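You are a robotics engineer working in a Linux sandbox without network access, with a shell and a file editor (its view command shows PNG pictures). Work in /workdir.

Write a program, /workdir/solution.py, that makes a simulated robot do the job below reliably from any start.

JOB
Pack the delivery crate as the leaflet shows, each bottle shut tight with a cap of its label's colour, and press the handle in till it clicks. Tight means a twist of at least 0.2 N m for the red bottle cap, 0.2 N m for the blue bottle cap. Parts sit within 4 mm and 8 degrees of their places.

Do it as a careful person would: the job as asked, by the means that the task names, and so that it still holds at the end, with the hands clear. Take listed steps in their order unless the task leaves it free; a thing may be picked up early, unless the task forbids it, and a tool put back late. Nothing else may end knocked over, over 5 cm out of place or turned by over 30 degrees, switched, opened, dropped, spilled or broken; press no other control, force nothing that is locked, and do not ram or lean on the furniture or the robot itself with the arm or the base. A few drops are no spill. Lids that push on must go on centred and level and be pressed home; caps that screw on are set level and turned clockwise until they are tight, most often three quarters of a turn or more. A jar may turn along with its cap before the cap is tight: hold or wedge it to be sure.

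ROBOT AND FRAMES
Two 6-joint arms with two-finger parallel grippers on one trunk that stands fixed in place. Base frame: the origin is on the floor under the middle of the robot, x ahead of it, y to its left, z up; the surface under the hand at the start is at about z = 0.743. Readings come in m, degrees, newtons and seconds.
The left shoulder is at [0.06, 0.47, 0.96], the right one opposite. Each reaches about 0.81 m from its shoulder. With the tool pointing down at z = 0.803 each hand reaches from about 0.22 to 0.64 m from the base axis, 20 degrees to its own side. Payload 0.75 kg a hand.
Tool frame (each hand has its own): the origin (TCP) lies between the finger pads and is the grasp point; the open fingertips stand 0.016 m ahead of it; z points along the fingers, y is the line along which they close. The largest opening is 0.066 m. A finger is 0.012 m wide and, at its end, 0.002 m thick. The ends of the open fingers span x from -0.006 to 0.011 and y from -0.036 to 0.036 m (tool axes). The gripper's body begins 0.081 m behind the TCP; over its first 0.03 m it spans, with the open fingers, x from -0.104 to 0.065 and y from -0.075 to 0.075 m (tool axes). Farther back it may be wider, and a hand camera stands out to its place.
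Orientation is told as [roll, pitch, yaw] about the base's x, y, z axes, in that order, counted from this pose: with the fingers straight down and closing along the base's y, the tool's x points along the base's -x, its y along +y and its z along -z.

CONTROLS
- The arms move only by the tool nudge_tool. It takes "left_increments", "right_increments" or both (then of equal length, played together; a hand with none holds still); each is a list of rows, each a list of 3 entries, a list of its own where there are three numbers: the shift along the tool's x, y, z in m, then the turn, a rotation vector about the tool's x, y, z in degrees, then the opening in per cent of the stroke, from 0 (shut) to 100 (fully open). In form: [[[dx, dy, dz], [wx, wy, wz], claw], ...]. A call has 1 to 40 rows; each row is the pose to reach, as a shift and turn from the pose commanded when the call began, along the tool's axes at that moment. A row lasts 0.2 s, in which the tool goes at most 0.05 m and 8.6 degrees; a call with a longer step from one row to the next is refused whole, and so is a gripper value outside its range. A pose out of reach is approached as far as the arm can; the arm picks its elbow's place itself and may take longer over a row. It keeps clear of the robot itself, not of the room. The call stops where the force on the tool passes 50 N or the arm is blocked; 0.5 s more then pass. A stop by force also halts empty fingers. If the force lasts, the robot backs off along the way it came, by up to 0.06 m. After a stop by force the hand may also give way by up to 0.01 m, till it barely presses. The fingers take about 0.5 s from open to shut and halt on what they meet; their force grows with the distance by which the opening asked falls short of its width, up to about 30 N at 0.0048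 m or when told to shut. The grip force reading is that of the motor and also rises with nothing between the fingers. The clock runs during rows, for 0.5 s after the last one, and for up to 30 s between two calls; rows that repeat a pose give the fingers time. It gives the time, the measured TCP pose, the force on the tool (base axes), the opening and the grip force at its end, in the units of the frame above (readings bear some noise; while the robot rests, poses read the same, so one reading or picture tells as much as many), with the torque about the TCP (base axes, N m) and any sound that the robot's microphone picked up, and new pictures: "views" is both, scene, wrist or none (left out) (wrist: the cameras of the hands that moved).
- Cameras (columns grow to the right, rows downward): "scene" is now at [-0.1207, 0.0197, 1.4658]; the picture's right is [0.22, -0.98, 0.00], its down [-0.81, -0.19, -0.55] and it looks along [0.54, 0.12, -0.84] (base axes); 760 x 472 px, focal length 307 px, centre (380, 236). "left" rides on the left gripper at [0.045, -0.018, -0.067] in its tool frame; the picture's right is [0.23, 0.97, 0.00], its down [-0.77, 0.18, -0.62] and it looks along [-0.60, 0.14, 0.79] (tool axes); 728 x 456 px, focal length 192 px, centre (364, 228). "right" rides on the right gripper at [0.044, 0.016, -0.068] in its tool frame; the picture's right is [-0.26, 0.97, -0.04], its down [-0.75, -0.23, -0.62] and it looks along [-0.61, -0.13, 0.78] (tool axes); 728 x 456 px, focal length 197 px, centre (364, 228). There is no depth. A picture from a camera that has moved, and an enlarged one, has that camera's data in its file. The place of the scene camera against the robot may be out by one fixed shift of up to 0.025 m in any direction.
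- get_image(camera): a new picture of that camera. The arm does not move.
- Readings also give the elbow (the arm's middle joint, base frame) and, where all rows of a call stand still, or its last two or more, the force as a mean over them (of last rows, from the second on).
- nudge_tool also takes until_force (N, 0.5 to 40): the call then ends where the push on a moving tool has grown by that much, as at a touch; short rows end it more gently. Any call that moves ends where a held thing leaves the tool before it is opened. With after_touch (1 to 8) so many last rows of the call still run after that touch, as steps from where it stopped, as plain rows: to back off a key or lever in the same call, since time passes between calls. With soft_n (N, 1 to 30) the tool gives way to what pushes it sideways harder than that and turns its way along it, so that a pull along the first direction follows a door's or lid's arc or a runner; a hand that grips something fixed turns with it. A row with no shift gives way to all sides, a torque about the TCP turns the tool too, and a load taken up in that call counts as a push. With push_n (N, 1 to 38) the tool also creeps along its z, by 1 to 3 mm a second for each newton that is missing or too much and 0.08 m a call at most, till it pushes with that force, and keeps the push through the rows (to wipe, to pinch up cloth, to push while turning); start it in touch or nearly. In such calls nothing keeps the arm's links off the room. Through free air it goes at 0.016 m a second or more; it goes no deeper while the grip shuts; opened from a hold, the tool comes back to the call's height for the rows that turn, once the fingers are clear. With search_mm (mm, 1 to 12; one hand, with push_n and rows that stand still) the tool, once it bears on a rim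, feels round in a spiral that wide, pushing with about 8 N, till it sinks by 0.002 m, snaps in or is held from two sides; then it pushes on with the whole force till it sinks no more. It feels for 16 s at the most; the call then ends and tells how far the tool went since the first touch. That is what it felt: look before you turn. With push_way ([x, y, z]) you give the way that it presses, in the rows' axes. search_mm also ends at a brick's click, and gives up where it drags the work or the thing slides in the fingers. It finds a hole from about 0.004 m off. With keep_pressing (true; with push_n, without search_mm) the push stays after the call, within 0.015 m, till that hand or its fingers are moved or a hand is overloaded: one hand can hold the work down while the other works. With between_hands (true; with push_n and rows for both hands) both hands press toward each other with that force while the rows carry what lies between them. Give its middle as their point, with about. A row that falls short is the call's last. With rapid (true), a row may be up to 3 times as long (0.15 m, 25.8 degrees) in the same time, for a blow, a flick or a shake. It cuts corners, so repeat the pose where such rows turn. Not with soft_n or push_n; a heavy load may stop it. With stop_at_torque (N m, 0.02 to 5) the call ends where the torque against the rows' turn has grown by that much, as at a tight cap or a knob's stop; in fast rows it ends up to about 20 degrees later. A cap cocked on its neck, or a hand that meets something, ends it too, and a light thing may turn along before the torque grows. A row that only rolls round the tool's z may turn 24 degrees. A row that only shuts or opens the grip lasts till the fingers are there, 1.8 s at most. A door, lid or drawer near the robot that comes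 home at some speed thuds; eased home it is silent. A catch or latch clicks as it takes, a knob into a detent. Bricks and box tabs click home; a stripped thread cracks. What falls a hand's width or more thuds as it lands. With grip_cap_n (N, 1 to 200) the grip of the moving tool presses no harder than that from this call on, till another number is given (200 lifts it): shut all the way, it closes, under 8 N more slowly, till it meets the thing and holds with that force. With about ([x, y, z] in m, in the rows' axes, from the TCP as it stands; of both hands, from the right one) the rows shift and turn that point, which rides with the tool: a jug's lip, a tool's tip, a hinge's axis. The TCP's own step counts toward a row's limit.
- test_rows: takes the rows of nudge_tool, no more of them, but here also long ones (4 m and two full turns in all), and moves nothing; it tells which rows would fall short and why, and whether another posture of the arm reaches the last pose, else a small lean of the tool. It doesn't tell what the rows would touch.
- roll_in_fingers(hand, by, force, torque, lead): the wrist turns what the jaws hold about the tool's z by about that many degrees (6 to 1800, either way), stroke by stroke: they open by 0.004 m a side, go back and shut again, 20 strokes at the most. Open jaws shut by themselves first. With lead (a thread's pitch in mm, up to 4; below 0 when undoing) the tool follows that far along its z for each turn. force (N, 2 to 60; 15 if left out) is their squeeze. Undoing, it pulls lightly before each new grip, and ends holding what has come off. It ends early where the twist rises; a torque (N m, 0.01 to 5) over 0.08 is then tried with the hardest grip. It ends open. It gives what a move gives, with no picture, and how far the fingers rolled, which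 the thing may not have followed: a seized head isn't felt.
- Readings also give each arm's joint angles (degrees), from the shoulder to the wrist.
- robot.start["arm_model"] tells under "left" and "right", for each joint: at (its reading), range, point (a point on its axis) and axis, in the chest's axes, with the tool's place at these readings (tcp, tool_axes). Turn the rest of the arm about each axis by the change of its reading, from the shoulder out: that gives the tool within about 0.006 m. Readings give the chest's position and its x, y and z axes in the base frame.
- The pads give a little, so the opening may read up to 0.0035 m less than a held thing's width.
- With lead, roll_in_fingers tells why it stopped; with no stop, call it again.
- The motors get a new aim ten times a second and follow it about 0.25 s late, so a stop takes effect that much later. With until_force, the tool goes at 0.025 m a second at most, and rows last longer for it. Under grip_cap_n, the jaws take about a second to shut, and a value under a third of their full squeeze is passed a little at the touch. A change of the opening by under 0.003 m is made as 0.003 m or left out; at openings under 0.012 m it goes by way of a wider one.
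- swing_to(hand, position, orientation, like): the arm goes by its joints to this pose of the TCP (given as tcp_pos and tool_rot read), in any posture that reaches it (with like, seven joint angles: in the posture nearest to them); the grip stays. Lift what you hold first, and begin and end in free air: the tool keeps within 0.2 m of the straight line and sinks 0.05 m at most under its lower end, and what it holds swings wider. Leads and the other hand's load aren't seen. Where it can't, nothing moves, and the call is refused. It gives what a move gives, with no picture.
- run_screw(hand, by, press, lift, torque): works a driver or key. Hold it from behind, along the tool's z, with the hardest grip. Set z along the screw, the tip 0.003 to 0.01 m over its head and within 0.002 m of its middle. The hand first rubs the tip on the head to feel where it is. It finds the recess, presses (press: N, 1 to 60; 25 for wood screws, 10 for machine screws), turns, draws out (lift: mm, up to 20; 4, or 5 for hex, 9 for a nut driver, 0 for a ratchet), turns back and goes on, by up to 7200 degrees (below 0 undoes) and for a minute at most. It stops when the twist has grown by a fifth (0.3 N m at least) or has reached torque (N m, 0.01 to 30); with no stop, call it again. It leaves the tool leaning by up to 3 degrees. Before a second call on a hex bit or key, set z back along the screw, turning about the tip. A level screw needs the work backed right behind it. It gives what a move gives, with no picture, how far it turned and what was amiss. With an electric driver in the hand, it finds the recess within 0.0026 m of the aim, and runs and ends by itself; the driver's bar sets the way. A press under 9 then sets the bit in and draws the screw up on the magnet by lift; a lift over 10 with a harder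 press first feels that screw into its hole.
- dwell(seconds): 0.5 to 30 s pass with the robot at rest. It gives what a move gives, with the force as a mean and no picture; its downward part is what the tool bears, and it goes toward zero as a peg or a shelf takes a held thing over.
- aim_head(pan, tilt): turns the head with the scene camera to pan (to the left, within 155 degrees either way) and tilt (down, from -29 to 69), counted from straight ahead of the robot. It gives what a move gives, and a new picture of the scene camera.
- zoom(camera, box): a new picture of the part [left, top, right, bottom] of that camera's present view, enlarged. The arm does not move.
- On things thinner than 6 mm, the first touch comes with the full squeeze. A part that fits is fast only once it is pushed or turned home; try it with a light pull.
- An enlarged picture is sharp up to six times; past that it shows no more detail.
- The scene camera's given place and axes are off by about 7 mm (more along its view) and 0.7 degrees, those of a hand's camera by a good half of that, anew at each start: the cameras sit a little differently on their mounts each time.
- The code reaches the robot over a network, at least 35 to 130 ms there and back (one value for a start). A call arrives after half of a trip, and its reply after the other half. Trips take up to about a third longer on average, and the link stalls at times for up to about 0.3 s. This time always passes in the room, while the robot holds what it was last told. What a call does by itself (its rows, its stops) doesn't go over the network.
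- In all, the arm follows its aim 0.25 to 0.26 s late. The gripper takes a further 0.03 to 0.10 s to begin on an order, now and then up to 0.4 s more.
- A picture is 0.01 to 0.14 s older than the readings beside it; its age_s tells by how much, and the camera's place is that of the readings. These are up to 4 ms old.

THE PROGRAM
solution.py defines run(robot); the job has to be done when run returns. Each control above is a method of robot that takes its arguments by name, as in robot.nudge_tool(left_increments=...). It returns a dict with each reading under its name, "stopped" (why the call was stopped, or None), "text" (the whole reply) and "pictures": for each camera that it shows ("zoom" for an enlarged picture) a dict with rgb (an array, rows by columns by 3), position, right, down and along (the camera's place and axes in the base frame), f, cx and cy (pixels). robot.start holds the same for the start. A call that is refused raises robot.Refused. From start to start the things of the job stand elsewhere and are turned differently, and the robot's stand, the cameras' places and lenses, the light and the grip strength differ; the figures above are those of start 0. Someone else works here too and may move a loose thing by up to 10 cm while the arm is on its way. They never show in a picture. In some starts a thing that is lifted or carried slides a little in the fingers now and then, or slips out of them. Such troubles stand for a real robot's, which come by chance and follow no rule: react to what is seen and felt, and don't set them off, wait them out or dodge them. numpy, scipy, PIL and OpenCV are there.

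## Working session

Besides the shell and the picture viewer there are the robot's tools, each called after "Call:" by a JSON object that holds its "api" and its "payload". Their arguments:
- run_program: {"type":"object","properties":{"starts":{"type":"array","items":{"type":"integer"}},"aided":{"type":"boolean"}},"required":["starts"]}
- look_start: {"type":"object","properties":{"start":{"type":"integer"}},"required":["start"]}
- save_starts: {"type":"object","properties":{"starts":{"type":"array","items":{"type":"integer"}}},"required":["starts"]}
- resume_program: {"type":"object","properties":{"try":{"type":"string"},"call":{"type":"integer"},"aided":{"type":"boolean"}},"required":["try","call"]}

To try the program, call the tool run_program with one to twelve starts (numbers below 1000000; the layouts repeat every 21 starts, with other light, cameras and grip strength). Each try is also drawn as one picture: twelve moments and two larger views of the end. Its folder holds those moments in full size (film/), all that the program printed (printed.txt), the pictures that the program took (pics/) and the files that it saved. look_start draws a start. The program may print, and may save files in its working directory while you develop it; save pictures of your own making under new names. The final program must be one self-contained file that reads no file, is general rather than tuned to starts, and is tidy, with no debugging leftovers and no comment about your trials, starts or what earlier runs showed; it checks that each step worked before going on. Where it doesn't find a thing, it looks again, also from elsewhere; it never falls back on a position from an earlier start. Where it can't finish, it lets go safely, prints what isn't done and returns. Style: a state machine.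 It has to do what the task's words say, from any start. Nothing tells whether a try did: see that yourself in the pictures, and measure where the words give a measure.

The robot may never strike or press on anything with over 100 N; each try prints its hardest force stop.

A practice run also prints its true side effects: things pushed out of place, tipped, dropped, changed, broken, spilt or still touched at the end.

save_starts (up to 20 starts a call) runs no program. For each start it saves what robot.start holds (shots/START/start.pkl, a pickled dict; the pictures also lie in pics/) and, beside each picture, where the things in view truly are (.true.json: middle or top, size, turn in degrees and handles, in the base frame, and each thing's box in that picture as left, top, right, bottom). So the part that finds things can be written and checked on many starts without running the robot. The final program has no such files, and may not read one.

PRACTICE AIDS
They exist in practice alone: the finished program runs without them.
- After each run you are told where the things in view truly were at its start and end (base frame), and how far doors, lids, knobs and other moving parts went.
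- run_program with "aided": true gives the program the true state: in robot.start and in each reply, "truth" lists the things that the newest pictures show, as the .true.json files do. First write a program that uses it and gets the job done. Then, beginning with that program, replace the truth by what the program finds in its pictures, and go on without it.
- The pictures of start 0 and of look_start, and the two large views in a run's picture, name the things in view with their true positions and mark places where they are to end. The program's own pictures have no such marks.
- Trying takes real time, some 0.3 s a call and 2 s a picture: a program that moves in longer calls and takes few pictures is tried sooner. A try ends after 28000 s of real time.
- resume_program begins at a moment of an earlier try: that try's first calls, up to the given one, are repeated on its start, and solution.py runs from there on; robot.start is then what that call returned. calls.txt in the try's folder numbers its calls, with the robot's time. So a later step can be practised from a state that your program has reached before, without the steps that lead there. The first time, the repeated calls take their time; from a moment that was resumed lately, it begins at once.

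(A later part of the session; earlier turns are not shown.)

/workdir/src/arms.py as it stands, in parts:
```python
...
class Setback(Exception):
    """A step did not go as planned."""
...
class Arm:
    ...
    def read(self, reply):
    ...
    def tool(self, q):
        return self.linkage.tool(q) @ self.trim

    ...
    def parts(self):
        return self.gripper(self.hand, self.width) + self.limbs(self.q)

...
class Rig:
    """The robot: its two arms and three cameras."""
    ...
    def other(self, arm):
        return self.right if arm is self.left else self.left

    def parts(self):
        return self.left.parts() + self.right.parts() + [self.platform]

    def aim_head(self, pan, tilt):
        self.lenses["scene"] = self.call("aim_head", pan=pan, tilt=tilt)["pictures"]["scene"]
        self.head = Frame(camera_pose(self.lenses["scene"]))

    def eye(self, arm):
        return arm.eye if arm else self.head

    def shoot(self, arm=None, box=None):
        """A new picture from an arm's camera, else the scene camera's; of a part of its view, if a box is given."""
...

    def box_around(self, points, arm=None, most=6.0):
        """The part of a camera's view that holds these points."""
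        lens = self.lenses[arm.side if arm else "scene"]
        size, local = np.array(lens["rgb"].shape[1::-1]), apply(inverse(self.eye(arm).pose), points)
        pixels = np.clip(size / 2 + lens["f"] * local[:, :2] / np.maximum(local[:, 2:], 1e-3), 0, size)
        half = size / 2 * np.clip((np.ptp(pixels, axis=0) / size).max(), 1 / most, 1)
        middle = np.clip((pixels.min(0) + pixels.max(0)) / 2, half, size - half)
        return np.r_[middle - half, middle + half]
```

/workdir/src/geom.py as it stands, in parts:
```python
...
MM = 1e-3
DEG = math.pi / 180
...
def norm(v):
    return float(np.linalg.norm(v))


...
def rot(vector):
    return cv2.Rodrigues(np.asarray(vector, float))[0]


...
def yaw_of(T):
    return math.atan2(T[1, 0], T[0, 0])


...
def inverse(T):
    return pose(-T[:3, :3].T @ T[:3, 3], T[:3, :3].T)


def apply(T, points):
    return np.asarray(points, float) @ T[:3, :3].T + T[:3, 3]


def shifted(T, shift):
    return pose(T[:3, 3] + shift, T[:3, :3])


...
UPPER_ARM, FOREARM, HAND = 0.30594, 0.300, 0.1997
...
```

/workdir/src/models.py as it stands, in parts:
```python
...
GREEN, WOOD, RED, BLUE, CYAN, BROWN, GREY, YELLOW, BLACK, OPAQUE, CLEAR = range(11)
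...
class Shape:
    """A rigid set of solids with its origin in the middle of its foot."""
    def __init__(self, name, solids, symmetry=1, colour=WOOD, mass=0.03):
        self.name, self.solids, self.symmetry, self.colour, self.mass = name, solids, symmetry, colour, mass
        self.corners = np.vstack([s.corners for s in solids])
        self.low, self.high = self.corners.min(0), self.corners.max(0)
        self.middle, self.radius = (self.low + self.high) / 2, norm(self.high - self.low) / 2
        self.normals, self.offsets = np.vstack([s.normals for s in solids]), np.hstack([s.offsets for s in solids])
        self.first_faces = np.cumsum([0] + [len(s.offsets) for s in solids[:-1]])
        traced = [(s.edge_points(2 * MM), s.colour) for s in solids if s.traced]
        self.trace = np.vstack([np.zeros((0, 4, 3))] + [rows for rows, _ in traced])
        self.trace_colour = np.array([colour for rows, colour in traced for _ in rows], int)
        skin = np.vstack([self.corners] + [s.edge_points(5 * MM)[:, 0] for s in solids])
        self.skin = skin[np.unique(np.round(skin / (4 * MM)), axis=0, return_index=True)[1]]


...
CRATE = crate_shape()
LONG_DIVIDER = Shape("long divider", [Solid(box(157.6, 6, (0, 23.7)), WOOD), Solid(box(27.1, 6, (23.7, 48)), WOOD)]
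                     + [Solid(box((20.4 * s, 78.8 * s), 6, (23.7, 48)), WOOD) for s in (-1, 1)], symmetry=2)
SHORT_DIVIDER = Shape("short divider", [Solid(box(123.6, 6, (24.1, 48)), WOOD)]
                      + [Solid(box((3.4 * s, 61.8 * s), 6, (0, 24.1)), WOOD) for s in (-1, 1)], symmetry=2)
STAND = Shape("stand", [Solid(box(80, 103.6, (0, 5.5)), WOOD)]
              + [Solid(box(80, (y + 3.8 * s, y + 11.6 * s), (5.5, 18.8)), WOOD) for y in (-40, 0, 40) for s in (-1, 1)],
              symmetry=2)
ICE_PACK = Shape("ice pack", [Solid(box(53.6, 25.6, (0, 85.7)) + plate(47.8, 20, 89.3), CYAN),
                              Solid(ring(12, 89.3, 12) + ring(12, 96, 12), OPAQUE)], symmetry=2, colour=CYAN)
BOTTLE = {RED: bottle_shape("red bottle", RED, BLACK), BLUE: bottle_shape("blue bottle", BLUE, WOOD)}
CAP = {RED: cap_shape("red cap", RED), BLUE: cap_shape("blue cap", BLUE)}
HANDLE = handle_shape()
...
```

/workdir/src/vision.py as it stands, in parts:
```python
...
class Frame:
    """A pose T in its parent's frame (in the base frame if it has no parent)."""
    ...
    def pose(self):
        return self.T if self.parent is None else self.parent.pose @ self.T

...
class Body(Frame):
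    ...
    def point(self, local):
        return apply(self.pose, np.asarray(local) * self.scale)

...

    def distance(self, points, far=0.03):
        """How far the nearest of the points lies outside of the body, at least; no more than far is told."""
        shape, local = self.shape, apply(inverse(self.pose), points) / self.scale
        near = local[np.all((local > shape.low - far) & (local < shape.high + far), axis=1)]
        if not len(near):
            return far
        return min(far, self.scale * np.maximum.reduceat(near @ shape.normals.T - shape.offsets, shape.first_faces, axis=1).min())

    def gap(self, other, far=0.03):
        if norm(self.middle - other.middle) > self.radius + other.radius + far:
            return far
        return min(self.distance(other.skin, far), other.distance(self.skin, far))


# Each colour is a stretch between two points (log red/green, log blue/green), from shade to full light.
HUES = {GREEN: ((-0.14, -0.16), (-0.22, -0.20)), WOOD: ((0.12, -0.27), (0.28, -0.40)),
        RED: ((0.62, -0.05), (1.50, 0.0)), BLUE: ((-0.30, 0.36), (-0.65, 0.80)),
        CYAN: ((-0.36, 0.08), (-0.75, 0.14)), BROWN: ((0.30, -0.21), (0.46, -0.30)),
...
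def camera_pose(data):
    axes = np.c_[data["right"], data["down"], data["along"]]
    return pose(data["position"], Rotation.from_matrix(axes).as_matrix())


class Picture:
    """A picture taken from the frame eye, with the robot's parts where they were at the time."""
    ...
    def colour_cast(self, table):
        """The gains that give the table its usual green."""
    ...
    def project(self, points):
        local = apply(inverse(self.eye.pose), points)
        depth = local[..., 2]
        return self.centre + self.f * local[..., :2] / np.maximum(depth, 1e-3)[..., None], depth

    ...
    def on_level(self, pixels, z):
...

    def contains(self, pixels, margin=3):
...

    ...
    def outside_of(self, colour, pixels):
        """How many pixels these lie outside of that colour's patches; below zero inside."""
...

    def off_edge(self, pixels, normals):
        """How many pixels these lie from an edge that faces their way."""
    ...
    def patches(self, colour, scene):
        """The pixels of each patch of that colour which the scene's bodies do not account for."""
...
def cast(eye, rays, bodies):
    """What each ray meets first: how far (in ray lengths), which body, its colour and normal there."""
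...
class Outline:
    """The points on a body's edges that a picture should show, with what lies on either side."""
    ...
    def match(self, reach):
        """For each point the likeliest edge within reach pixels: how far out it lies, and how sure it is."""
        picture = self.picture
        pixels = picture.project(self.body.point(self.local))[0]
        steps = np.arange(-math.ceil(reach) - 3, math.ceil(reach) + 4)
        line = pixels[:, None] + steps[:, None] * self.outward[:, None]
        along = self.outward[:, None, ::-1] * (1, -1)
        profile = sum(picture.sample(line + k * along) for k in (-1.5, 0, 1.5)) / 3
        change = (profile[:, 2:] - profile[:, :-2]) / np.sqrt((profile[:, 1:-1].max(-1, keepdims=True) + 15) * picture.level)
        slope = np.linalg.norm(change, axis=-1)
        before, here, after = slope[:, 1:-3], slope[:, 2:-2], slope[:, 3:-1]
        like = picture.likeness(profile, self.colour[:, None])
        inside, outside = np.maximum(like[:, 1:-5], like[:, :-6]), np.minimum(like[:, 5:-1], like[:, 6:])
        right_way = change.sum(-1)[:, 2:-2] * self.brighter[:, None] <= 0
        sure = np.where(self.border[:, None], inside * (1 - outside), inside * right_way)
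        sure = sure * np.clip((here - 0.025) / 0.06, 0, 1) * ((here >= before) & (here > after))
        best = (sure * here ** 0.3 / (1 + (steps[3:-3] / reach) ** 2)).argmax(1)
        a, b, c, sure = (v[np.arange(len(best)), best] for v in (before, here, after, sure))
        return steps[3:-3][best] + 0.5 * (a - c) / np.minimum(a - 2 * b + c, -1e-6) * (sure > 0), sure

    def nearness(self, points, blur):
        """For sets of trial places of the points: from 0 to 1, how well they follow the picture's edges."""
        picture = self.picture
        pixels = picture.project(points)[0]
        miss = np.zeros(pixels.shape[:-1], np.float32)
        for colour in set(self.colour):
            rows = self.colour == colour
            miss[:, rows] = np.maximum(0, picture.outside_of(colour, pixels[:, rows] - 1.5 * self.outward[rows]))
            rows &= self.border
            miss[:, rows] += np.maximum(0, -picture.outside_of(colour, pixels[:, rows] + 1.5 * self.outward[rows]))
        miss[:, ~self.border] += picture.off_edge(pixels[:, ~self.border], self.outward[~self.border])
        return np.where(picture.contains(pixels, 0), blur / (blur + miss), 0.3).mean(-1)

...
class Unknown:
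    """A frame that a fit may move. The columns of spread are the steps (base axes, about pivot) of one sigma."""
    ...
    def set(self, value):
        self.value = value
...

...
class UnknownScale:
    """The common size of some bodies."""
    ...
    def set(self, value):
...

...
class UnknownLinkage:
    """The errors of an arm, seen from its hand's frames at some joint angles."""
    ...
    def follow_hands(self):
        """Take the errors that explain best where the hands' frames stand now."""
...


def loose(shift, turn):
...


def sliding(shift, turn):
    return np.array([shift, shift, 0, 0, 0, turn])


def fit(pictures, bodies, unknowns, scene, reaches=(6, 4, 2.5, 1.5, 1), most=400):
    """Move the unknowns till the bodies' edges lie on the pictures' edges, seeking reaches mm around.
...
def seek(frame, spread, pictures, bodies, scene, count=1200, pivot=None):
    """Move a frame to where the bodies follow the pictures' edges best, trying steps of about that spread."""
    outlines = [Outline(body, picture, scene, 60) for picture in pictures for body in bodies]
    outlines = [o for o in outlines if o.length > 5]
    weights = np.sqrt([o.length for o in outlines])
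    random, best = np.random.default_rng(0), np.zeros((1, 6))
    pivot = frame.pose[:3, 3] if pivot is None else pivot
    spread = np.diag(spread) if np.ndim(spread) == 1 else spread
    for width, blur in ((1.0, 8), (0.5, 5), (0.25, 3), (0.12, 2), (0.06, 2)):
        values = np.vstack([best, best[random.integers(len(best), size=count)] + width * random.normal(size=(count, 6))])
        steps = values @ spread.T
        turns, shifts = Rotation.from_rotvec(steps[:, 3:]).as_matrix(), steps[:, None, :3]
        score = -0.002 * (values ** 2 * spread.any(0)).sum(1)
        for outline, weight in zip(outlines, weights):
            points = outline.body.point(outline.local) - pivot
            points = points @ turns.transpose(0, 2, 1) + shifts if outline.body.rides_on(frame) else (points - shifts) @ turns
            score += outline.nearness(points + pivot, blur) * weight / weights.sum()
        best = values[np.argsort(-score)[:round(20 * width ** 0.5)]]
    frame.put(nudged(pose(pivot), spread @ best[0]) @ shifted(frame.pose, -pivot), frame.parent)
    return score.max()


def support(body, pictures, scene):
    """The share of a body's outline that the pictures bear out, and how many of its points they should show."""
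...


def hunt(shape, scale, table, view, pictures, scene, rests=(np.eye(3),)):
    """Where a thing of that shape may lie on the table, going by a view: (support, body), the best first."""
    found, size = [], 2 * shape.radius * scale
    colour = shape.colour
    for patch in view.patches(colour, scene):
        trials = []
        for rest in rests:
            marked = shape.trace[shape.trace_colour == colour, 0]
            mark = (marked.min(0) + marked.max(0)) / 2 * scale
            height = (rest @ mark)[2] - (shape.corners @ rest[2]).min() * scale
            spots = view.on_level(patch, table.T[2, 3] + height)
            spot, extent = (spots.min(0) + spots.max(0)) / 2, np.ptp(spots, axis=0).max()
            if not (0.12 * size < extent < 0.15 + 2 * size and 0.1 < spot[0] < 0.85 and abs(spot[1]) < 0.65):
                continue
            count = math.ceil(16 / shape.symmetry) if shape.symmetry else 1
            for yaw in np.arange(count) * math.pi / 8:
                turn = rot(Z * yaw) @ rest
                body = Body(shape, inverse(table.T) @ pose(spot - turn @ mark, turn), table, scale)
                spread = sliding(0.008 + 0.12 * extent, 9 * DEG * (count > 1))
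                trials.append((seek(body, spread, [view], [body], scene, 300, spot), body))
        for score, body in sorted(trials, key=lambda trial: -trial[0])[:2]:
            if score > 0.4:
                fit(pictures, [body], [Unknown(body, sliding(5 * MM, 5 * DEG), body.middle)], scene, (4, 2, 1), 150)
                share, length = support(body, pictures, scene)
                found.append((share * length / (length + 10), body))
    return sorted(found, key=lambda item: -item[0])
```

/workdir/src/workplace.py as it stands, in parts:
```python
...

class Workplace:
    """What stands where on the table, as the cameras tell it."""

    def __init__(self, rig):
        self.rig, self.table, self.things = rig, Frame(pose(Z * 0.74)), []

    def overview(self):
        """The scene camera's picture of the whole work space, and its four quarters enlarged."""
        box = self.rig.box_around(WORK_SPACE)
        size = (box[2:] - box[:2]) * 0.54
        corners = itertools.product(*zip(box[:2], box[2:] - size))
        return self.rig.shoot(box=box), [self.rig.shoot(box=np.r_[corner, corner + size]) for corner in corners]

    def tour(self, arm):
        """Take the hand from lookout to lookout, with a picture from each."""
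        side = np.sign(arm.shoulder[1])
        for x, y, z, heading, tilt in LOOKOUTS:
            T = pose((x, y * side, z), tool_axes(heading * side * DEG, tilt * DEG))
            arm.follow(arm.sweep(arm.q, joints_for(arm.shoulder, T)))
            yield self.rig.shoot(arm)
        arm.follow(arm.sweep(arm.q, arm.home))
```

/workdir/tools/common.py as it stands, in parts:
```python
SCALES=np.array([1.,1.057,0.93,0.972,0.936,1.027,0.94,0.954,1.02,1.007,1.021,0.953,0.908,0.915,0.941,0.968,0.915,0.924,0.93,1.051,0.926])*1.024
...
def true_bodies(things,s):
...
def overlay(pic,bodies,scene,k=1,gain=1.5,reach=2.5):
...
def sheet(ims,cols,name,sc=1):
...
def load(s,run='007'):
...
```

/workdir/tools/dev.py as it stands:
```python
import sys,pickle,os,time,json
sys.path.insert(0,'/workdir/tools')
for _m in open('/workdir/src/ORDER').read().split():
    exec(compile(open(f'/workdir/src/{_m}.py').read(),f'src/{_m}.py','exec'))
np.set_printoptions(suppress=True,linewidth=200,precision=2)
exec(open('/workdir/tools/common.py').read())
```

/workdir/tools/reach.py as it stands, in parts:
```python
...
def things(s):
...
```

View /workdir/tmp/d2.png

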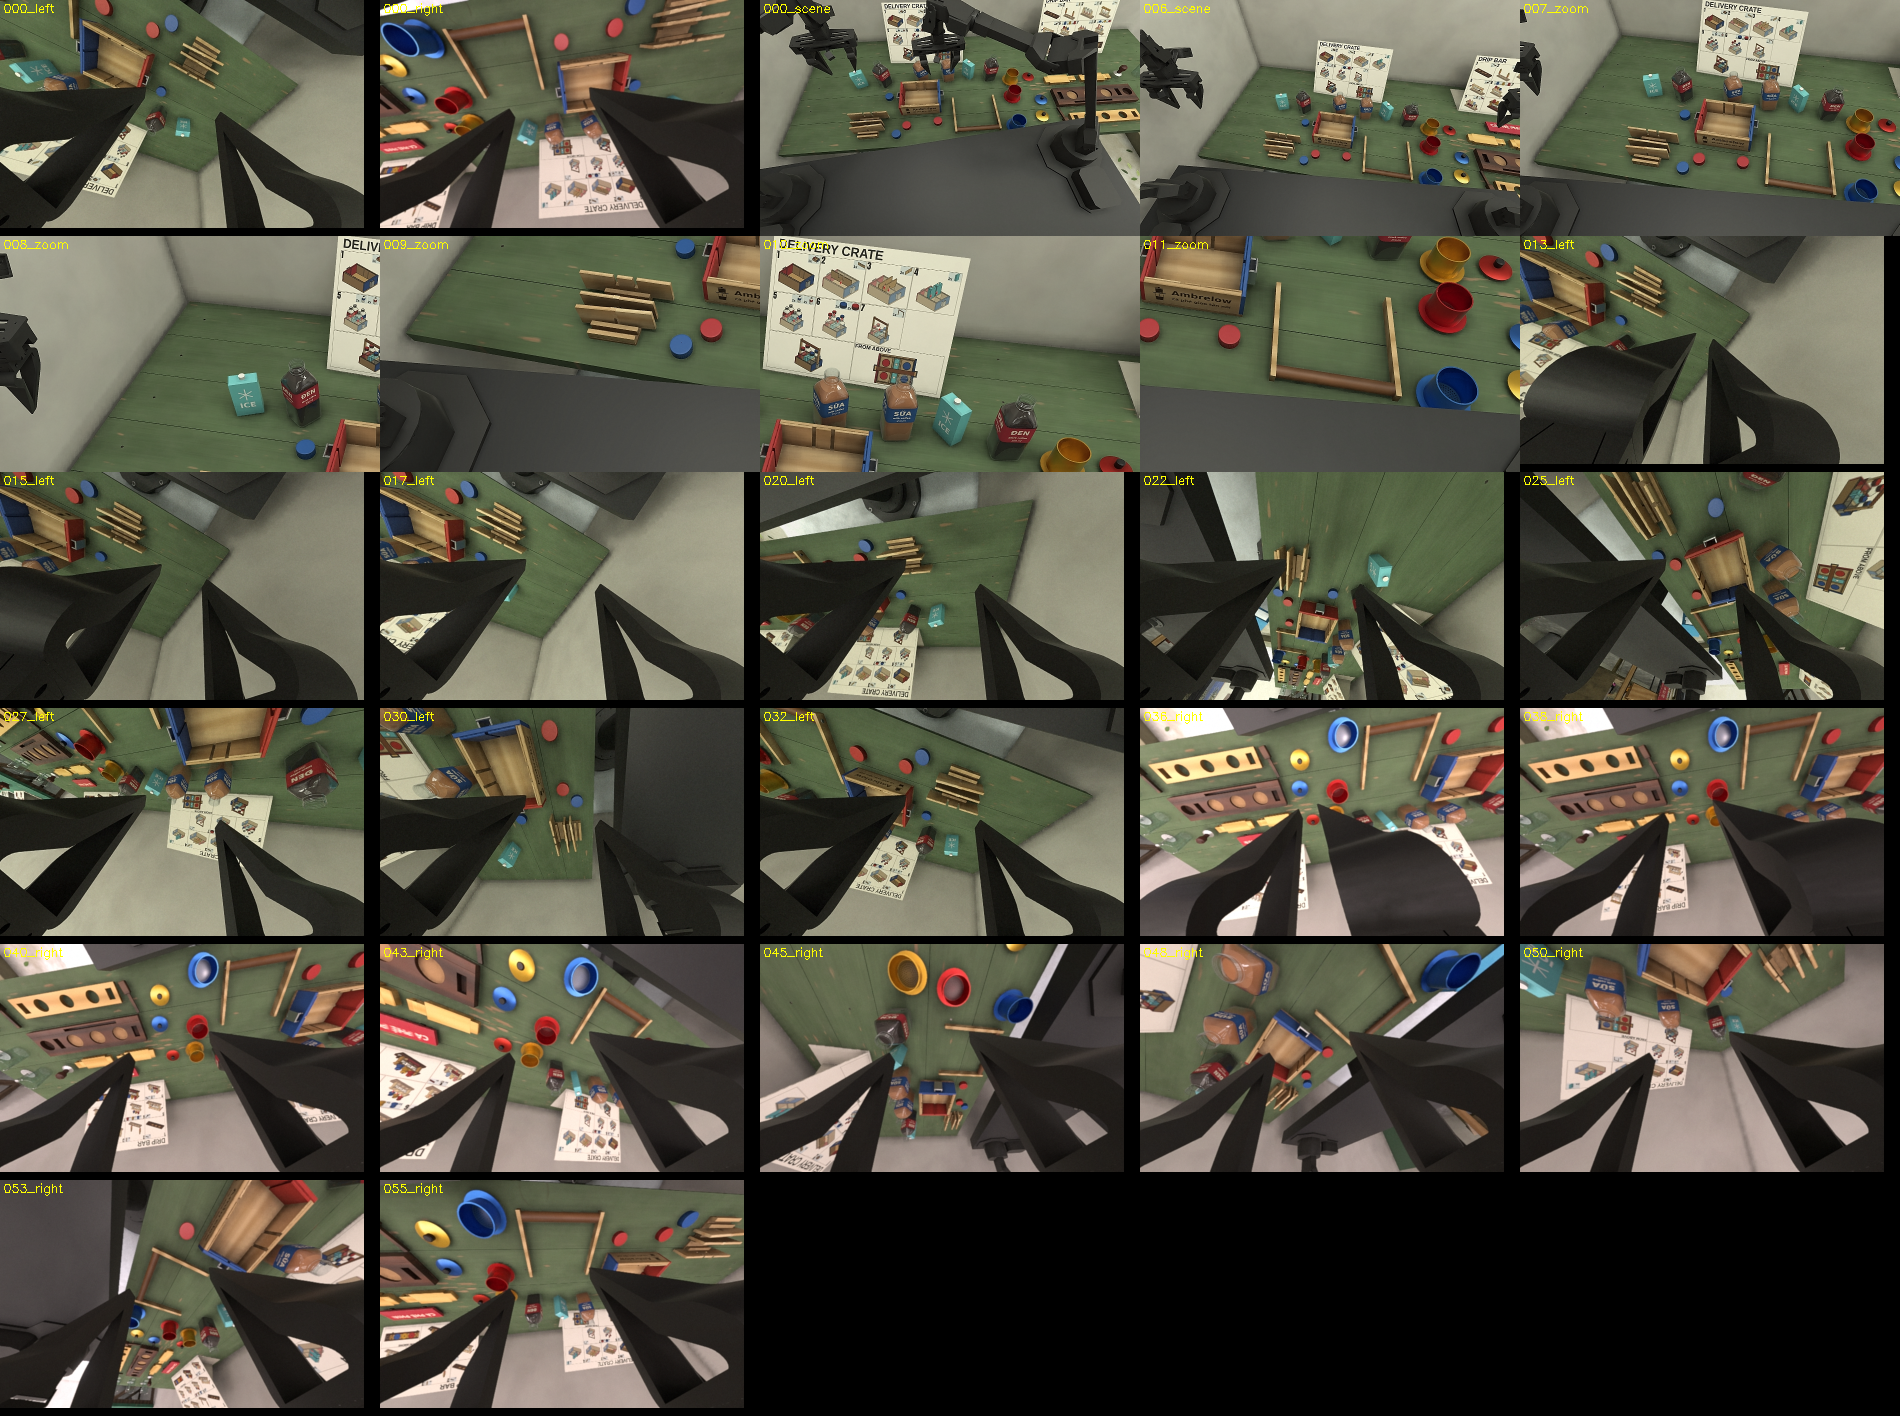

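```bash
cd /workdir && python3 - <<'E'
s=open('/workdir/src/vision.py').read()
old=s[s.index('    def distance(self, points'):s.index('# Each colour is a stretch')]
new='''    def distance(self, points, far=0.03):
        """How far each point lies outside of the body, at least; no more than far is told."""
        shape, local = self.shape, apply(inverse(self.pose), points) / self.scale
        near = np.all((local > shape.low - far) & (local < shape.high + far), axis=1)
        result = np.full(len(local), far)
        if near.any():
            heights = np.maximum.reduceat(shape.normals @ local[near].T - shape.offsets[:, None], shape.first_faces)
            result[near] = np.minimum(far, self.scale * heights.min(0))
        return result

    def gap(self, other, far=0.03):
        if norm(self.middle - other.middle) > self.radius + other.radius + far:
            return far
        return min(self.distance(other.skin, far).min(), other.distance(self.skin, far).min())


'''
s=s.replace(old,new)
s=s.replace('''        miss = np.zeros(pixels.shape[:-1], np.float32)
        for colour in set(self.colour):
            rows = self.colour == colour
            miss[:, rows] = np.maximum(0, picture.outside_of(colour, pixels[:, rows] - 1.5 * self.outward[rows]))
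            rows &= self.border
            miss[:, rows] += np.maximum(0, -picture.outside_of(colour, pixels[:, rows] + 1.5 * self.outward[rows]))
        miss[:, ~self.border] += picture.off_edge(pixels[:, ~self.border], self.outward[~self.border])
''','''        miss = picture.off_edge(pixels, self.outward)
        for colour in set(self.colour):
            rows = (self.colour == colour) & self.border
            buried = -picture.outside_of(colour, pixels[:, rows] + 1.5 * self.outward[rows])
            miss[:, rows] = np.clip(buried, 0, 2 * miss[:, rows] + 1.5)
            rows = self.colour == colour
            miss[:, rows] += np.maximum(0, picture.outside_of(colour, pixels[:, rows] - 1.5 * self.outward[rows]))
''')
s=s.replace('''        for outline, weight in zip(outlines, weights):
            points = outline.body.point''','''        for other in scene if frame in bodies else ():
            if other is not frame:
                score -= other.distance(frame.middle + steps[:, :3]) < 2 * MM
        for outline, weight in zip(outlines, weights):
            points = outline.body.point''')
s=s[:s.index('def hunt(')]+'''def sharpest(pictures, point, count=4):
    """The pictures that show a point best."""
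    def worth(picture):
        eye, (pixel, depth) = picture.eye.pose[:3, 3], picture.project(point)
        shown = depth > 0 and picture.contains(pixel) and cast(eye, (point - eye)[None], picture.robot_parts)[0][0] > 1
        return shown * picture.f / norm(point - eye)

    return [picture for picture in sorted(pictures, key=worth)[-count:] if worth(picture)]


def hunt(shape, rest, scale, table, view, pictures, scene):
    """Where a thing of that shape may rest on the table, going by the patches of a view: (support, body), the best first."""
    found, size = [], 2 * shape.radius * scale
    marked = shape.trace[shape.trace_colour == shape.colour, 0]
    mark = (marked.min(0) + marked.max(0)) / 2 * scale
    height = table.T[2, 3] + (rest @ mark)[2] - (shape.corners @ rest[2]).min() * scale
    turns = 16 if rest[2, 2] < 0.5 else math.ceil(16 / (shape.symmetry or 16))
    for patch in view.patches(shape.colour, scene):
        spots = view.on_level(patch, height)
        spot, extent = (spots.min(0) + spots.max(0)) / 2, np.ptp(spots, axis=0).max()
        if not (0.12 * size < extent < 0.15 + 2 * size and 0.1 < spot[0] < 0.85 and -0.48 < spot[1] < 0.65):
            continue
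        trials, witnesses = [], sharpest(pictures, spot)
        seekers = [view] + [p for p in witnesses if p.eye is not view.eye][-2:]
        for yaw in np.arange(turns) * math.pi / 8:
            turn = rot(Z * yaw) @ rest
            body = Body(shape, inverse(table.T) @ pose(spot - turn @ mark, turn), table, scale)
            spread = sliding(0.008 + 0.15 * extent, 9 * DEG * (turns > 1))
            trials.append((seek(body, spread, seekers, [body], scene, 400, spot), body))
        for score, body in sorted(trials, key=lambda trial: -trial[0])[:2]:
            if score > 0.4:
                seek(body, sliding(0.008, 4 * DEG * (turns > 1)), seekers, [body], scene, 200, body.middle)
                fit(witnesses, [body], [Unknown(body, sliding(5 * MM, 5 * DEG), body.middle)], scene, (4, 2, 1), 150)
                share, length = support(body, witnesses, scene)
                found.append((share * length / (length + 10), body))
    return sorted(found, key=lambda item: -item[0])
'''
open('/workdir/src/vision.py','w').write(s)

s=open('/workdir/src/workplace.py').read()
s=s.replace('''            yield self.rig.shoot(arm)
''','''            yield self.rig.shoot(arm), arm.q
''').replace('''        self.rig, self.table, self.things = rig, Frame(pose(Z * 0.74)), []
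''','''        self.rig, self.table, self.crate, self.things = rig, Frame(pose(Z * 0.74)), None, []
''').replace('''

class Workplace''','''UPRIGHT, ON_FACE, ON_SIDE = np.eye(3), rot(X * math.pi / 2), rot(Y * math.pi / 2)
LANDMARKS = {HANDLE: 1, ICE_PACK: 2, BOTTLE[BLUE]: 2, BOTTLE[RED]: 2, CAP[RED]: 2, CAP[BLUE]: 2}
KIT = {CRATE: 1, **LANDMARKS, LONG_DIVIDER: 1, SHORT_DIVIDER: 2, STAND: 1}


class Workplace''')
s+='''
    def survey(self):
        """Find everything, and learn how the cameras and arms truly stand."""
        rig = self.rig
        rig.aim_head(5, 50)
        for arm in [None] + rig.arms:
            rig.balance(arm, self.table.T[2, 3])
        overview, tiles = self.overview()
        self.learn(overview, tiles, {arm: list(self.tour(arm)) for arm in rig.arms})

    def learn(self, overview, tiles, tours):
        self.find_crate(overview, tiles)
        for shape in LANDMARKS:
            self.find(shape, overview, tiles, least=0.6)
        views = self.calibrate(tiles, tours)
        self.things = [t for t in self.things if t is self.crate or support(t, sharpest(views, t.middle), self.things)[0] > 0.4]
        for view in [overview] + views:
            for shape in KIT:
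                self.find(shape, view, tiles + views)
        return views

    def find_crate(self, view, pictures):
        crates = [crate for _, crate in hunt(CRATE, UPRIGHT, 1.0, self.table, view, pictures, [])[:3]]
        for crate in crates:
            fit(pictures, [crate], [Unknown(crate, sliding(0.01, 6 * DEG)), UnknownScale([crate], 0.05)], [], (8, 6, 4, 3, 2, 1))
        crates = [crate for crate in crates if support(crate, pictures, [])[0] > 0.5]
        if not crates:
            raise Setback("the crate is not in sight")
        self.crate = max(crates, key=lambda crate: support(crate, pictures, [])[0])
        self.things = [self.crate]

    def all_of(self, shape):
        return [thing for thing in self.things if thing.shape is shape]

    def find(self, shape, view, pictures, least=0.5):
        """Add the missing things of a shape that the view leads to."""
        rest = ON_FACE if shape is HANDLE else UPRIGHT
        while len(self.all_of(shape)) < KIT[shape]:
            found = hunt(shape, rest, self.crate.scale, self.table, view, pictures, self.things)
            found = [body for share, body in found if share > least and self.has_room(body)]
            if not found:
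                return
            self.things.append(found[0])

    def has_room(self, body):
        return all(body.gap(thing) > -1.5 * MM and thing.distance([body.middle])[0] > 0
                   for thing in self.things if STAND not in (thing.shape, body.shape))

    def locate_camera(self, arm, views):
        """Find the hand camera's place from the fingers, which alone stay sharp in a blend of its views."""
        blend = {**self.rig.lenses[arm.side], "rgb": np.mean([view.rgb / view.level for view in views], axis=0) * 130}
        picture, fingers = Picture(blend, arm.eye, 1, []), arm.parts()[:2]
        seek(arm.eye, loose(3 * MM, 0), [picture], fingers, fingers)
        fit([picture], fingers, [Unknown(arm.eye, loose(4 * MM, 0.2 * DEG))], fingers, (4, 2, 1, 1))
        arm.mount = arm.eye.T
        for view in views:
            view.eye.T = arm.mount

    def agreement(self, picture):
        outlines = [Outline(thing, picture, self.things, 150) for thing in self.things]
        return sum(o.agreement() * o.length for o in outlines) / (sum(o.length for o in outlines) + 20)

    def align(self, view):
        """Move a view's hand till the things lie where the view shows them; tells whether they do."""
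        hand, start = view.eye.parent, view.eye.parent.T
        for shift, count in ((0.012, 1200), (0.02, 4000)):
            hand.T = start
            seek(hand, loose(shift, 3 * DEG), [view], self.things, self.things, count, apply(start, -HAND * Z))
            fit([view], self.things, [Unknown(hand, loose(0.015, 3 * DEG))], self.things, (6, 4, 2, 1), 150)
            if self.agreement(view) > 0.5:
                return True
        return False

    def calibrate(self, tiles, tours):
        """Fit the arms' errors, the scene camera, the table and the things to all views at once."""
        rig, views, linkages, offsets = self.rig, [], [], []
        for arm, tour in tours.items():
            self.locate_camera(arm, [view for view, _ in tour])
            tour = [(view, q) for view, q in tour if self.align(view)]
            if len(tour) < 3:
                raise Setback(f"the {arm.side} hand's views do not match the scene")
            views += [view for view, _ in tour]
            linkages.append(UnknownLinkage(arm.linkage, [(view.eye.parent, q) for view, q in tour]))
            offsets += [apply(arm.tool(q), -HAND * Z) - apply(view.eye.parent.T, -HAND * Z) for view, q in tour]
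        for frame in [rig.head, self.table] + [view.eye.parent for view in views]:
            frame.T = shifted(frame.T, np.median(offsets, axis=0))
        for reaches in ((8, 6, 4), (3, 2, 1, 1)):
            unknowns = [Unknown(rig.head, loose(0.015, 1 * DEG)), Unknown(self.table, np.r_[0.01 * Z, 0, 0, 0]),
                        UnknownScale(self.things, 0.02)] + [Unknown(thing, sliding(5 * MM, 3 * DEG)) for thing in self.things]
            for linkage in linkages:
                linkage.follow_hands()
            fit(tiles + views, self.things, unknowns + linkages, self.things, reaches, 120)
        for arm in rig.arms:
            arm.hand.T = arm.tool(arm.q)
        return views
'''
open('/workdir/src/workplace.py','w').write(s)
s=open('/workdir/src/arms.py').read()
s=s.replace('''    def box_around(''','''    def balance(self, arm, table):
        camera = arm.side if arm else "scene"
        self.gains[camera] = self.gains[camera] * self.shoot(arm).colour_cast(table)

    def box_around(''')
open('/workdir/src/arms.py','w').write(s)
E
cat > tools/t16.py <<'E'
from dev import *
from multiprocessing import Pool
import types
V=pickle.load(open('tmp/views.pkl','rb'))
def overview(L):
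    ds=[L[i][2]['pictures']['zoom'] for i in range(4,8)]; d0=ds[0]; im=np.zeros((960,1540,3),np.uint8)
    for d in ds:
        u,v=round(d0['cx']-d['cx']),round(d0['cy']-d['cy']); im[v:v+472,u:u+760]=d['rgb']
    return {**d0,'rgb':cv2.resize(im[:936,:1512],None,fx=.5,fy=.5,interpolation=cv2.INTER_AREA),'f':d0['f']/2,'cx':d0['cx']/2,'cy':d0['cy']/2}
def prep(s):
    L,T=load(s); B=true_bodies(T,SCALES[s])
    rig=Rig(types.SimpleNamespace(start=L[0][2])); w=Workplace(rig)
    def rd(i):
        for a in rig.arms: a.read(L[i][2])
    rd(3); d=overview(L); rig.head=Frame(camera_pose(d)); g=Picture(d,rig.head,1,rig.parts()).colour_cast(.74)
    W=Picture(d,rig.head,g,rig.parts()); tiles=[Picture(L[i][2]['pictures']['zoom'],rig.head,g,rig.parts()) for i in range(4,8)]
    tours={}
    for a in rig.arms:
        tours[a]=[]; idx=[i for i,(n,k,r) in enumerate(L) if i and a.side in r.get('pictures',{}) and r[a.side+'_grip_width']>.06][:6]
        for i in idx:
            rd(i); d=L[i][2]['pictures'][a.side]
            if i==idx[0]: g=Picture(d,a.eye,1,rig.parts()).colour_cast(.74)
            tours[a].append((Picture(d,a.eye,g,rig.parts()),a.q))
    rd(3)
    return w,B,W,tiles,tours
def one(s):
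    w,B,W,tiles,tours=prep(s); t0=time.time()
    try: views=w.learn(W,tiles,tours)
    except Setback as e: print(s,e); return
    pairs=[(b,min([t for t in B if t.shape is b.shape] or [b],key=lambda t:norm(t.middle-b.middle))) for b in w.things]
    off=np.median([b.middle-t.middle for b,t in pairs],0)
    out='%d v%d ag %.2f/%.2f sc %.3f off %s'%(s,len(views),np.mean([w.agreement(v) for v in views]),min(w.agreement(v) for v in views),w.crate.scale/SCALES[s],(off/MM).round(0))
    for b,t in pairs:
        e=norm((b.middle-t.middle-off)[:2])/MM; su=support(b,sharpest(tiles+views,b.middle),w.things)[0]
        if e>3 or su<.6: out+=' %s %.2f!%d'%(''.join(x[0] for x in b.shape.name.upper().split()),su,e)
    print(out,'MISSING '+str(m) if (m:=[sh.name for sh in KIT if len(w.all_of(sh))<KIT[sh]]) else '','%.0fs'%(time.time()-t0),flush=True)
if __name__=='__main__': Pool(2).map(one,[int(a) for a in sys.argv[1:]] or range(21),1)
E
export OMP_NUM_THREADS=1 OPENBLAS_NUM_THREADS=1; timeout 570 python3 tools/t16.py 0 1 2 3 4 5 6 7 12 13
```

```text
0 v12 ag 0.77/0.59 sc 1.002 off [-0.  1.  2.] RB 0.55!0 LD 0.75!3 SD 0.75!46 SD 0.73!46  33s
1 v12 ag 0.78/0.64 sc 1.001 off [-1. -7. -1.] H 0.86!5 IP 0.97!4 IP 0.91!6 BB 0.76!3 BB 0.65!3 RB 0.78!3 BC 0.95!5 RB 0.71!7 S 0.93!4 SD 0.67!10 LD 0.37!10 SD 0.52!10  56s
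2 v12 ag 0.80/0.68 sc 1.001 off [-3.  3. -1.] BB 0.59!0 BB 0.60!1 SD 0.59!0  36s
3 v12 ag 0.76/0.65 sc 1.000 off [ 7. -4. -0.] H 0.89!3 IP 0.90!3 RB 0.65!4 LD 0.64!5 SD 0.64!5 SD 0.52!4  42s
4 v12 ag 0.81/0.60 sc 0.999 off [5. 2. 0.] RB 0.55!0 LD 0.90!4 SD 0.90!4 SD 0.84!4  35s
5 v12 ag 0.81/0.72 sc 0.999 off [-2.  0.  2.]  26s
6 v12 ag 0.83/0.75 sc 1.001 off [-0. -2.  0.] RB 0.47!1 SD 0.75!5 SD 0.70!3  30s
7 v12 ag 0.73/0.66 sc 0.999 off [ 3. -8.  0.] H 0.64!6 IP 0.97!4 BB 0.86!5 RB 0.57!1 RC 0.97!4 BC 0.99!3 RB 0.56!2 S 0.65!3 LD 0.57!7 SD 0.54!28 SD 0.56!28  35s
13 v12 ag 0.80/0.69 sc 0.997 off [ 2. -4. -0.] IP 0.91!3 BB 0.82!3 RB 0.49!1 LD 0.75!4 SD 0.71!3 SD 0.49!3  38s
12 v12 ag 0.86/0.77 sc 1.001 off [-6.  3.  0.] MISSING ['red bottle', 'long divider', 'short divider', 'stand'] 95s
```

```bash
cd /workdir && cat > tools/t17.py <<'E'
from t16 import *
def two(s):
    w,B,W,tiles,tours=prep(s); views=w.learn(W,tiles,tours)
    for b in B+w.things:
        if b.shape in(SHORT_DIVIDER,LONG_DIVIDER,STAND): print(s,b in B,b.shape.name,(b.pose[:3,3]/MM).round(1),round(yaw_of(b.pose)/DEG,1))
    d=[b for b in B if b.shape is SHORT_DIVIDER][0]; ims=[]
    for p in sharpest(tiles+views,d.middle)[-3:]:
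        k=1 if p.f>500 else 2; im=overlay(p,w.things,w.things,k); c=(p.project(d.middle)[0]*k).astype(int); ims.append(im[max(0,c[1]-170):c[1]+170,max(0,c[0]-200):c[0]+200])
    return ims
if __name__=='__main__': sheet(sum(Pool(2).map(two,[int(a) for a in sys.argv[2:]]),[]),3,sys.argv[1])
E
export OMP_NUM_THREADS=1 OPENBLAS_NUM_THREADS=1; python3 tools/t17.py tmp/d3.png 0 7 12
```

```text
7 True long divider [375.  288.  747.3] -99.0
7 True short divider [351.  283.  747.3] 79.0
7 True short divider [313.  291.  747.3] 79.0
7 True stand [351.  283.  742.3] -101.0
7 False stand [356.8 276.9 742.5] 78.6
7 False long divider [384.6 283.5 742.5] 80.3
7 False short divider [381.3 266.6 742.5] 81.1
7 False short divider [381.4 266.6 742.5] 81.0
0 True long divider [394.  232.  749.3] -102.0
0 True short divider [354.  241.  749.3] 78.0
0 True short divider [314.  249.  749.3] -102.0
0 True stand [354.  241.  743.3] -102.0
0 False long divider [396.5 235.3 745.7] 78.7
0 False stand [353.2 242.1 745.7] 78.4
0 False short divider [393.  218.2 745.7] 79.2
0 False short divider [392.8 217.9 745.7] 78.9
12 True long divider [374.  380.  752.3] 111.0
12 True short divider [356.  368.  752.3] 114.0
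12 True short divider [323.  353.  752.3] 114.0
12 True stand [356.  368.  747.3] -66.0
```

View /workdir/tmp/d3.png

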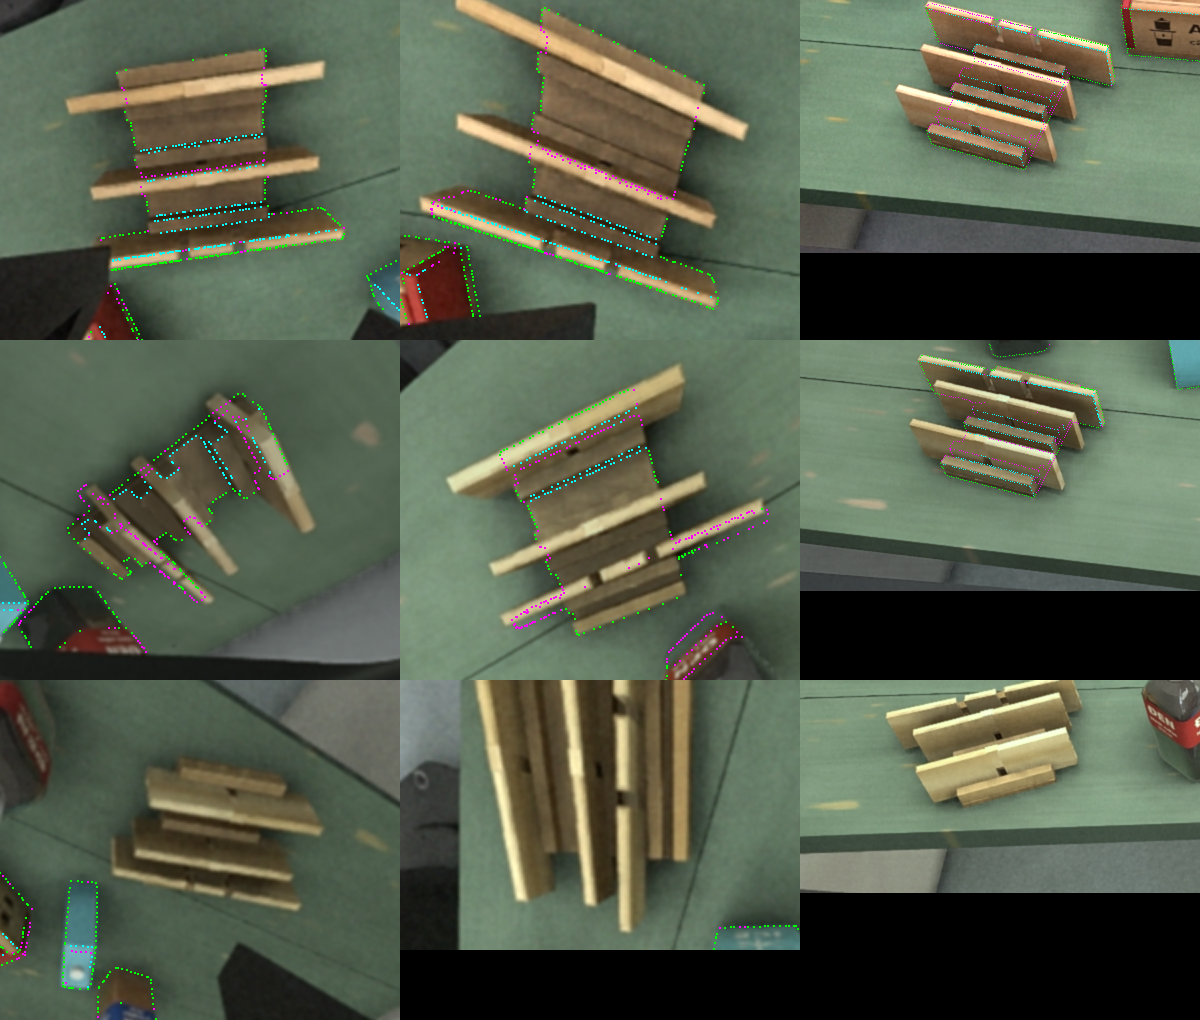

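```bash
cd /workdir && python3 - <<'E'
s=open('/workdir/src/models.py').read()
s=s.replace('''        self.first_faces =''','''        self.core = np.array([s.middle for s in solids])
        self.first_faces =''')
open('/workdir/src/models.py','w').write(s)
s=open('/workdir/src/vision.py').read()
s=s.replace('''        for other in scene if frame in bodies else ():
            if other is not frame:
                score -= other.distance(frame.middle + steps[:, :3]) < 2 * MM
''','''        if frame in bodies:
            core = (frame.point(frame.shape.core) - pivot) @ turns.transpose(0, 2, 1) + shifts + pivot
            for other in scene:
                if other is not frame and STAND not in (other.shape, frame.shape):
                    score -= other.distance(core.reshape(-1, 3), 3 * MM).reshape(len(core), -1).min(1) < 2 * MM
''')
s=s.replace('''# Each colour is a stretch''','''# Each colour is a stretch''')
s=s.replace('''.distance(self.skin, far).min())
''','''.distance(self.skin, far).min())

    def overlaps(self, other):
        return self.gap(other) < -2 * MM or any(a.distance(b.point(b.shape.core)).min() < 0 for a, b in ((self, other), (other, self)))
''')
s=s.replace('inside * (1 - outside), inside','inside * np.maximum(1 - outside, 0.25), inside')
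s=s.replace('''                seek(body, sliding(0.008, 4 * DEG * (turns > 1)), seekers, [body], scene, 200, body.middle)
                fit(witnesses, [body], [Unknown(body, sliding(5 * MM, 5 * DEG), body.middle)], scene, (4, 2, 1), 150)
''','''                spread = sliding(0.008, 4 * DEG * (turns > 1), 3 * MM * (shape in DIVIDERS))
                seek(body, spread, seekers, [body], scene, 200, body.middle)
                fit(witnesses, [body], [Unknown(body, spread, body.middle)], scene, (3, 2, 1), 150)
''')
s=s.replace('''def sliding(shift, turn):
    return np.array([shift, shift, 0, 0, 0, turn])''','''def sliding(shift, turn, rise=0.0):
    return np.array([shift, shift, rise, 0, 0, turn])''')
s=s.replace('''.min() * scale
    turns =''','''.min() * scale + 4 * MM * (shape in DIVIDERS)
    turns =''')
open('/workdir/src/vision.py','w').write(s)
s=open('/workdir/src/models.py').read()
s=s.replace('''STAND = Shape(''','''DIVIDERS = LONG_DIVIDER, SHORT_DIVIDER
STAND = Shape(''')
open('/workdir/src/models.py','w').write(s)
s=open('/workdir/src/workplace.py').read()
s=s.replace('''        return all(body.gap(thing) > -1.5 * MM and thing.distance([body.middle])[0] > 0
                   for thing in self.things if STAND not in (thing.shape, body.shape))''','''        return not any(body.overlaps(thing) for thing in self.things if {thing.shape, body.shape} - set(DIVIDERS) != {STAND})''')
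s=s.replace('least=0.5):','least=0.45):')
open('/workdir/src/workplace.py','w').write(s)
s=open('/workdir/tools/t16.py').read()
s=s.replace('''    for b,t in pairs:
        e=norm((b.middle-t.middle-off)[:2])/MM;''','''    c=np.mean([t.middle for b,t in pairs],0); a=np.median([np.cross(t.middle-c,b.middle-t.middle-off)[2]/norm(t.middle-c)**2 for b,t in pairs]); out+=' yaw %.1f'%(a/DEG)
    D=np.array([b.middle-t.middle-np.cross(Z*a,t.middle-c) for b,t in pairs]); D-=np.median(D,0)
    for (b,t),d in zip(pairs,D):
        e=norm(d)/MM;''').replace('e>3 or su<.6','e>2.5 or su<.55')
open('/workdir/tools/t16.py','w').write(s)
E
export OMP_NUM_THREADS=1 OPENBLAS_NUM_THREADS=1; timeout 570 python3 tools/t16.py
```

```text
1 v12 ag 0.85/0.80 sc 1.001 off [-1. -7. -1.] yaw -0.9  29s
0 v12 ag 0.85/0.77 sc 1.003 off [-0.  2.  3.] yaw 0.1  30s
2 v12 ag 0.86/0.82 sc 1.001 off [-2.  3. -1.] yaw 0.3  28s
3 v12 ag 0.82/0.75 sc 1.000 off [ 7. -4. -0.] yaw -0.6  36s
4 v12 ag 0.85/0.75 sc 0.999 off [5. 2. 0.] yaw -0.2  30s
5 v12 ag 0.84/0.74 sc 0.999 off [-2. -0.  2.] yaw -0.1 SD 0.91!9  24s
6 v12 ag 0.86/0.76 sc 1.001 off [-0. -2.  0.] yaw -0.2 RB 0.52!0  25s
7 v12 ag 0.78/0.70 sc 1.000 off [ 3. -7.  0.] yaw -0.8  31s
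8 v12 ag 0.84/0.73 sc 1.002 off [-1. -0. -3.] yaw -0.0 BB 0.54!0  30s
9 v12 ag 0.84/0.75 sc 1.000 off [ 2. -6.  0.] yaw -0.6  22s
10 v12 ag 0.87/0.79 sc 1.002 off [ 0. -2.  2.] yaw -0.1  20s
11 v12 ag 0.80/0.72 sc 0.999 off [3. 3. 2.] yaw 0.3 SD 0.41!16  22s
12 v12 ag 0.80/0.74 sc 1.001 off [-6.  2.  0.] yaw 0.1 RB 0.34!0 SD 0.55!599 SD 0.61!2  26s
13 v12 ag 0.85/0.80 sc 0.997 off [ 2. -5. -0.] yaw -0.5 RB 0.51!0  35s
14 v12 ag 0.85/0.81 sc 0.999 off [ 2.  2. -2.] yaw 0.1 BB 0.49!0  24s
15 v12 ag 0.82/0.71 sc 0.997 off [ 1. -5.  1.] yaw -0.6 BB 0.49!0  30s
16 v12 ag 0.86/0.79 sc 0.998 off [10. -3.  0.] yaw -0.4  25s
17 v12 ag 0.84/0.78 sc 1.000 off [-1. -1.  2.] yaw -0.2  26s
18 v12 ag 0.85/0.79 sc 0.998 off [-2.  4. -1.] yaw 0.5  33s
19 v12 ag 0.88/0.80 sc 1.000 off [ 3. -0.  0.] yaw 0.1  23s
20 v12 ag 0.82/0.75 sc 0.997 off [-7.  3.  3.] yaw 0.3 RB 0.55!0  26s
```

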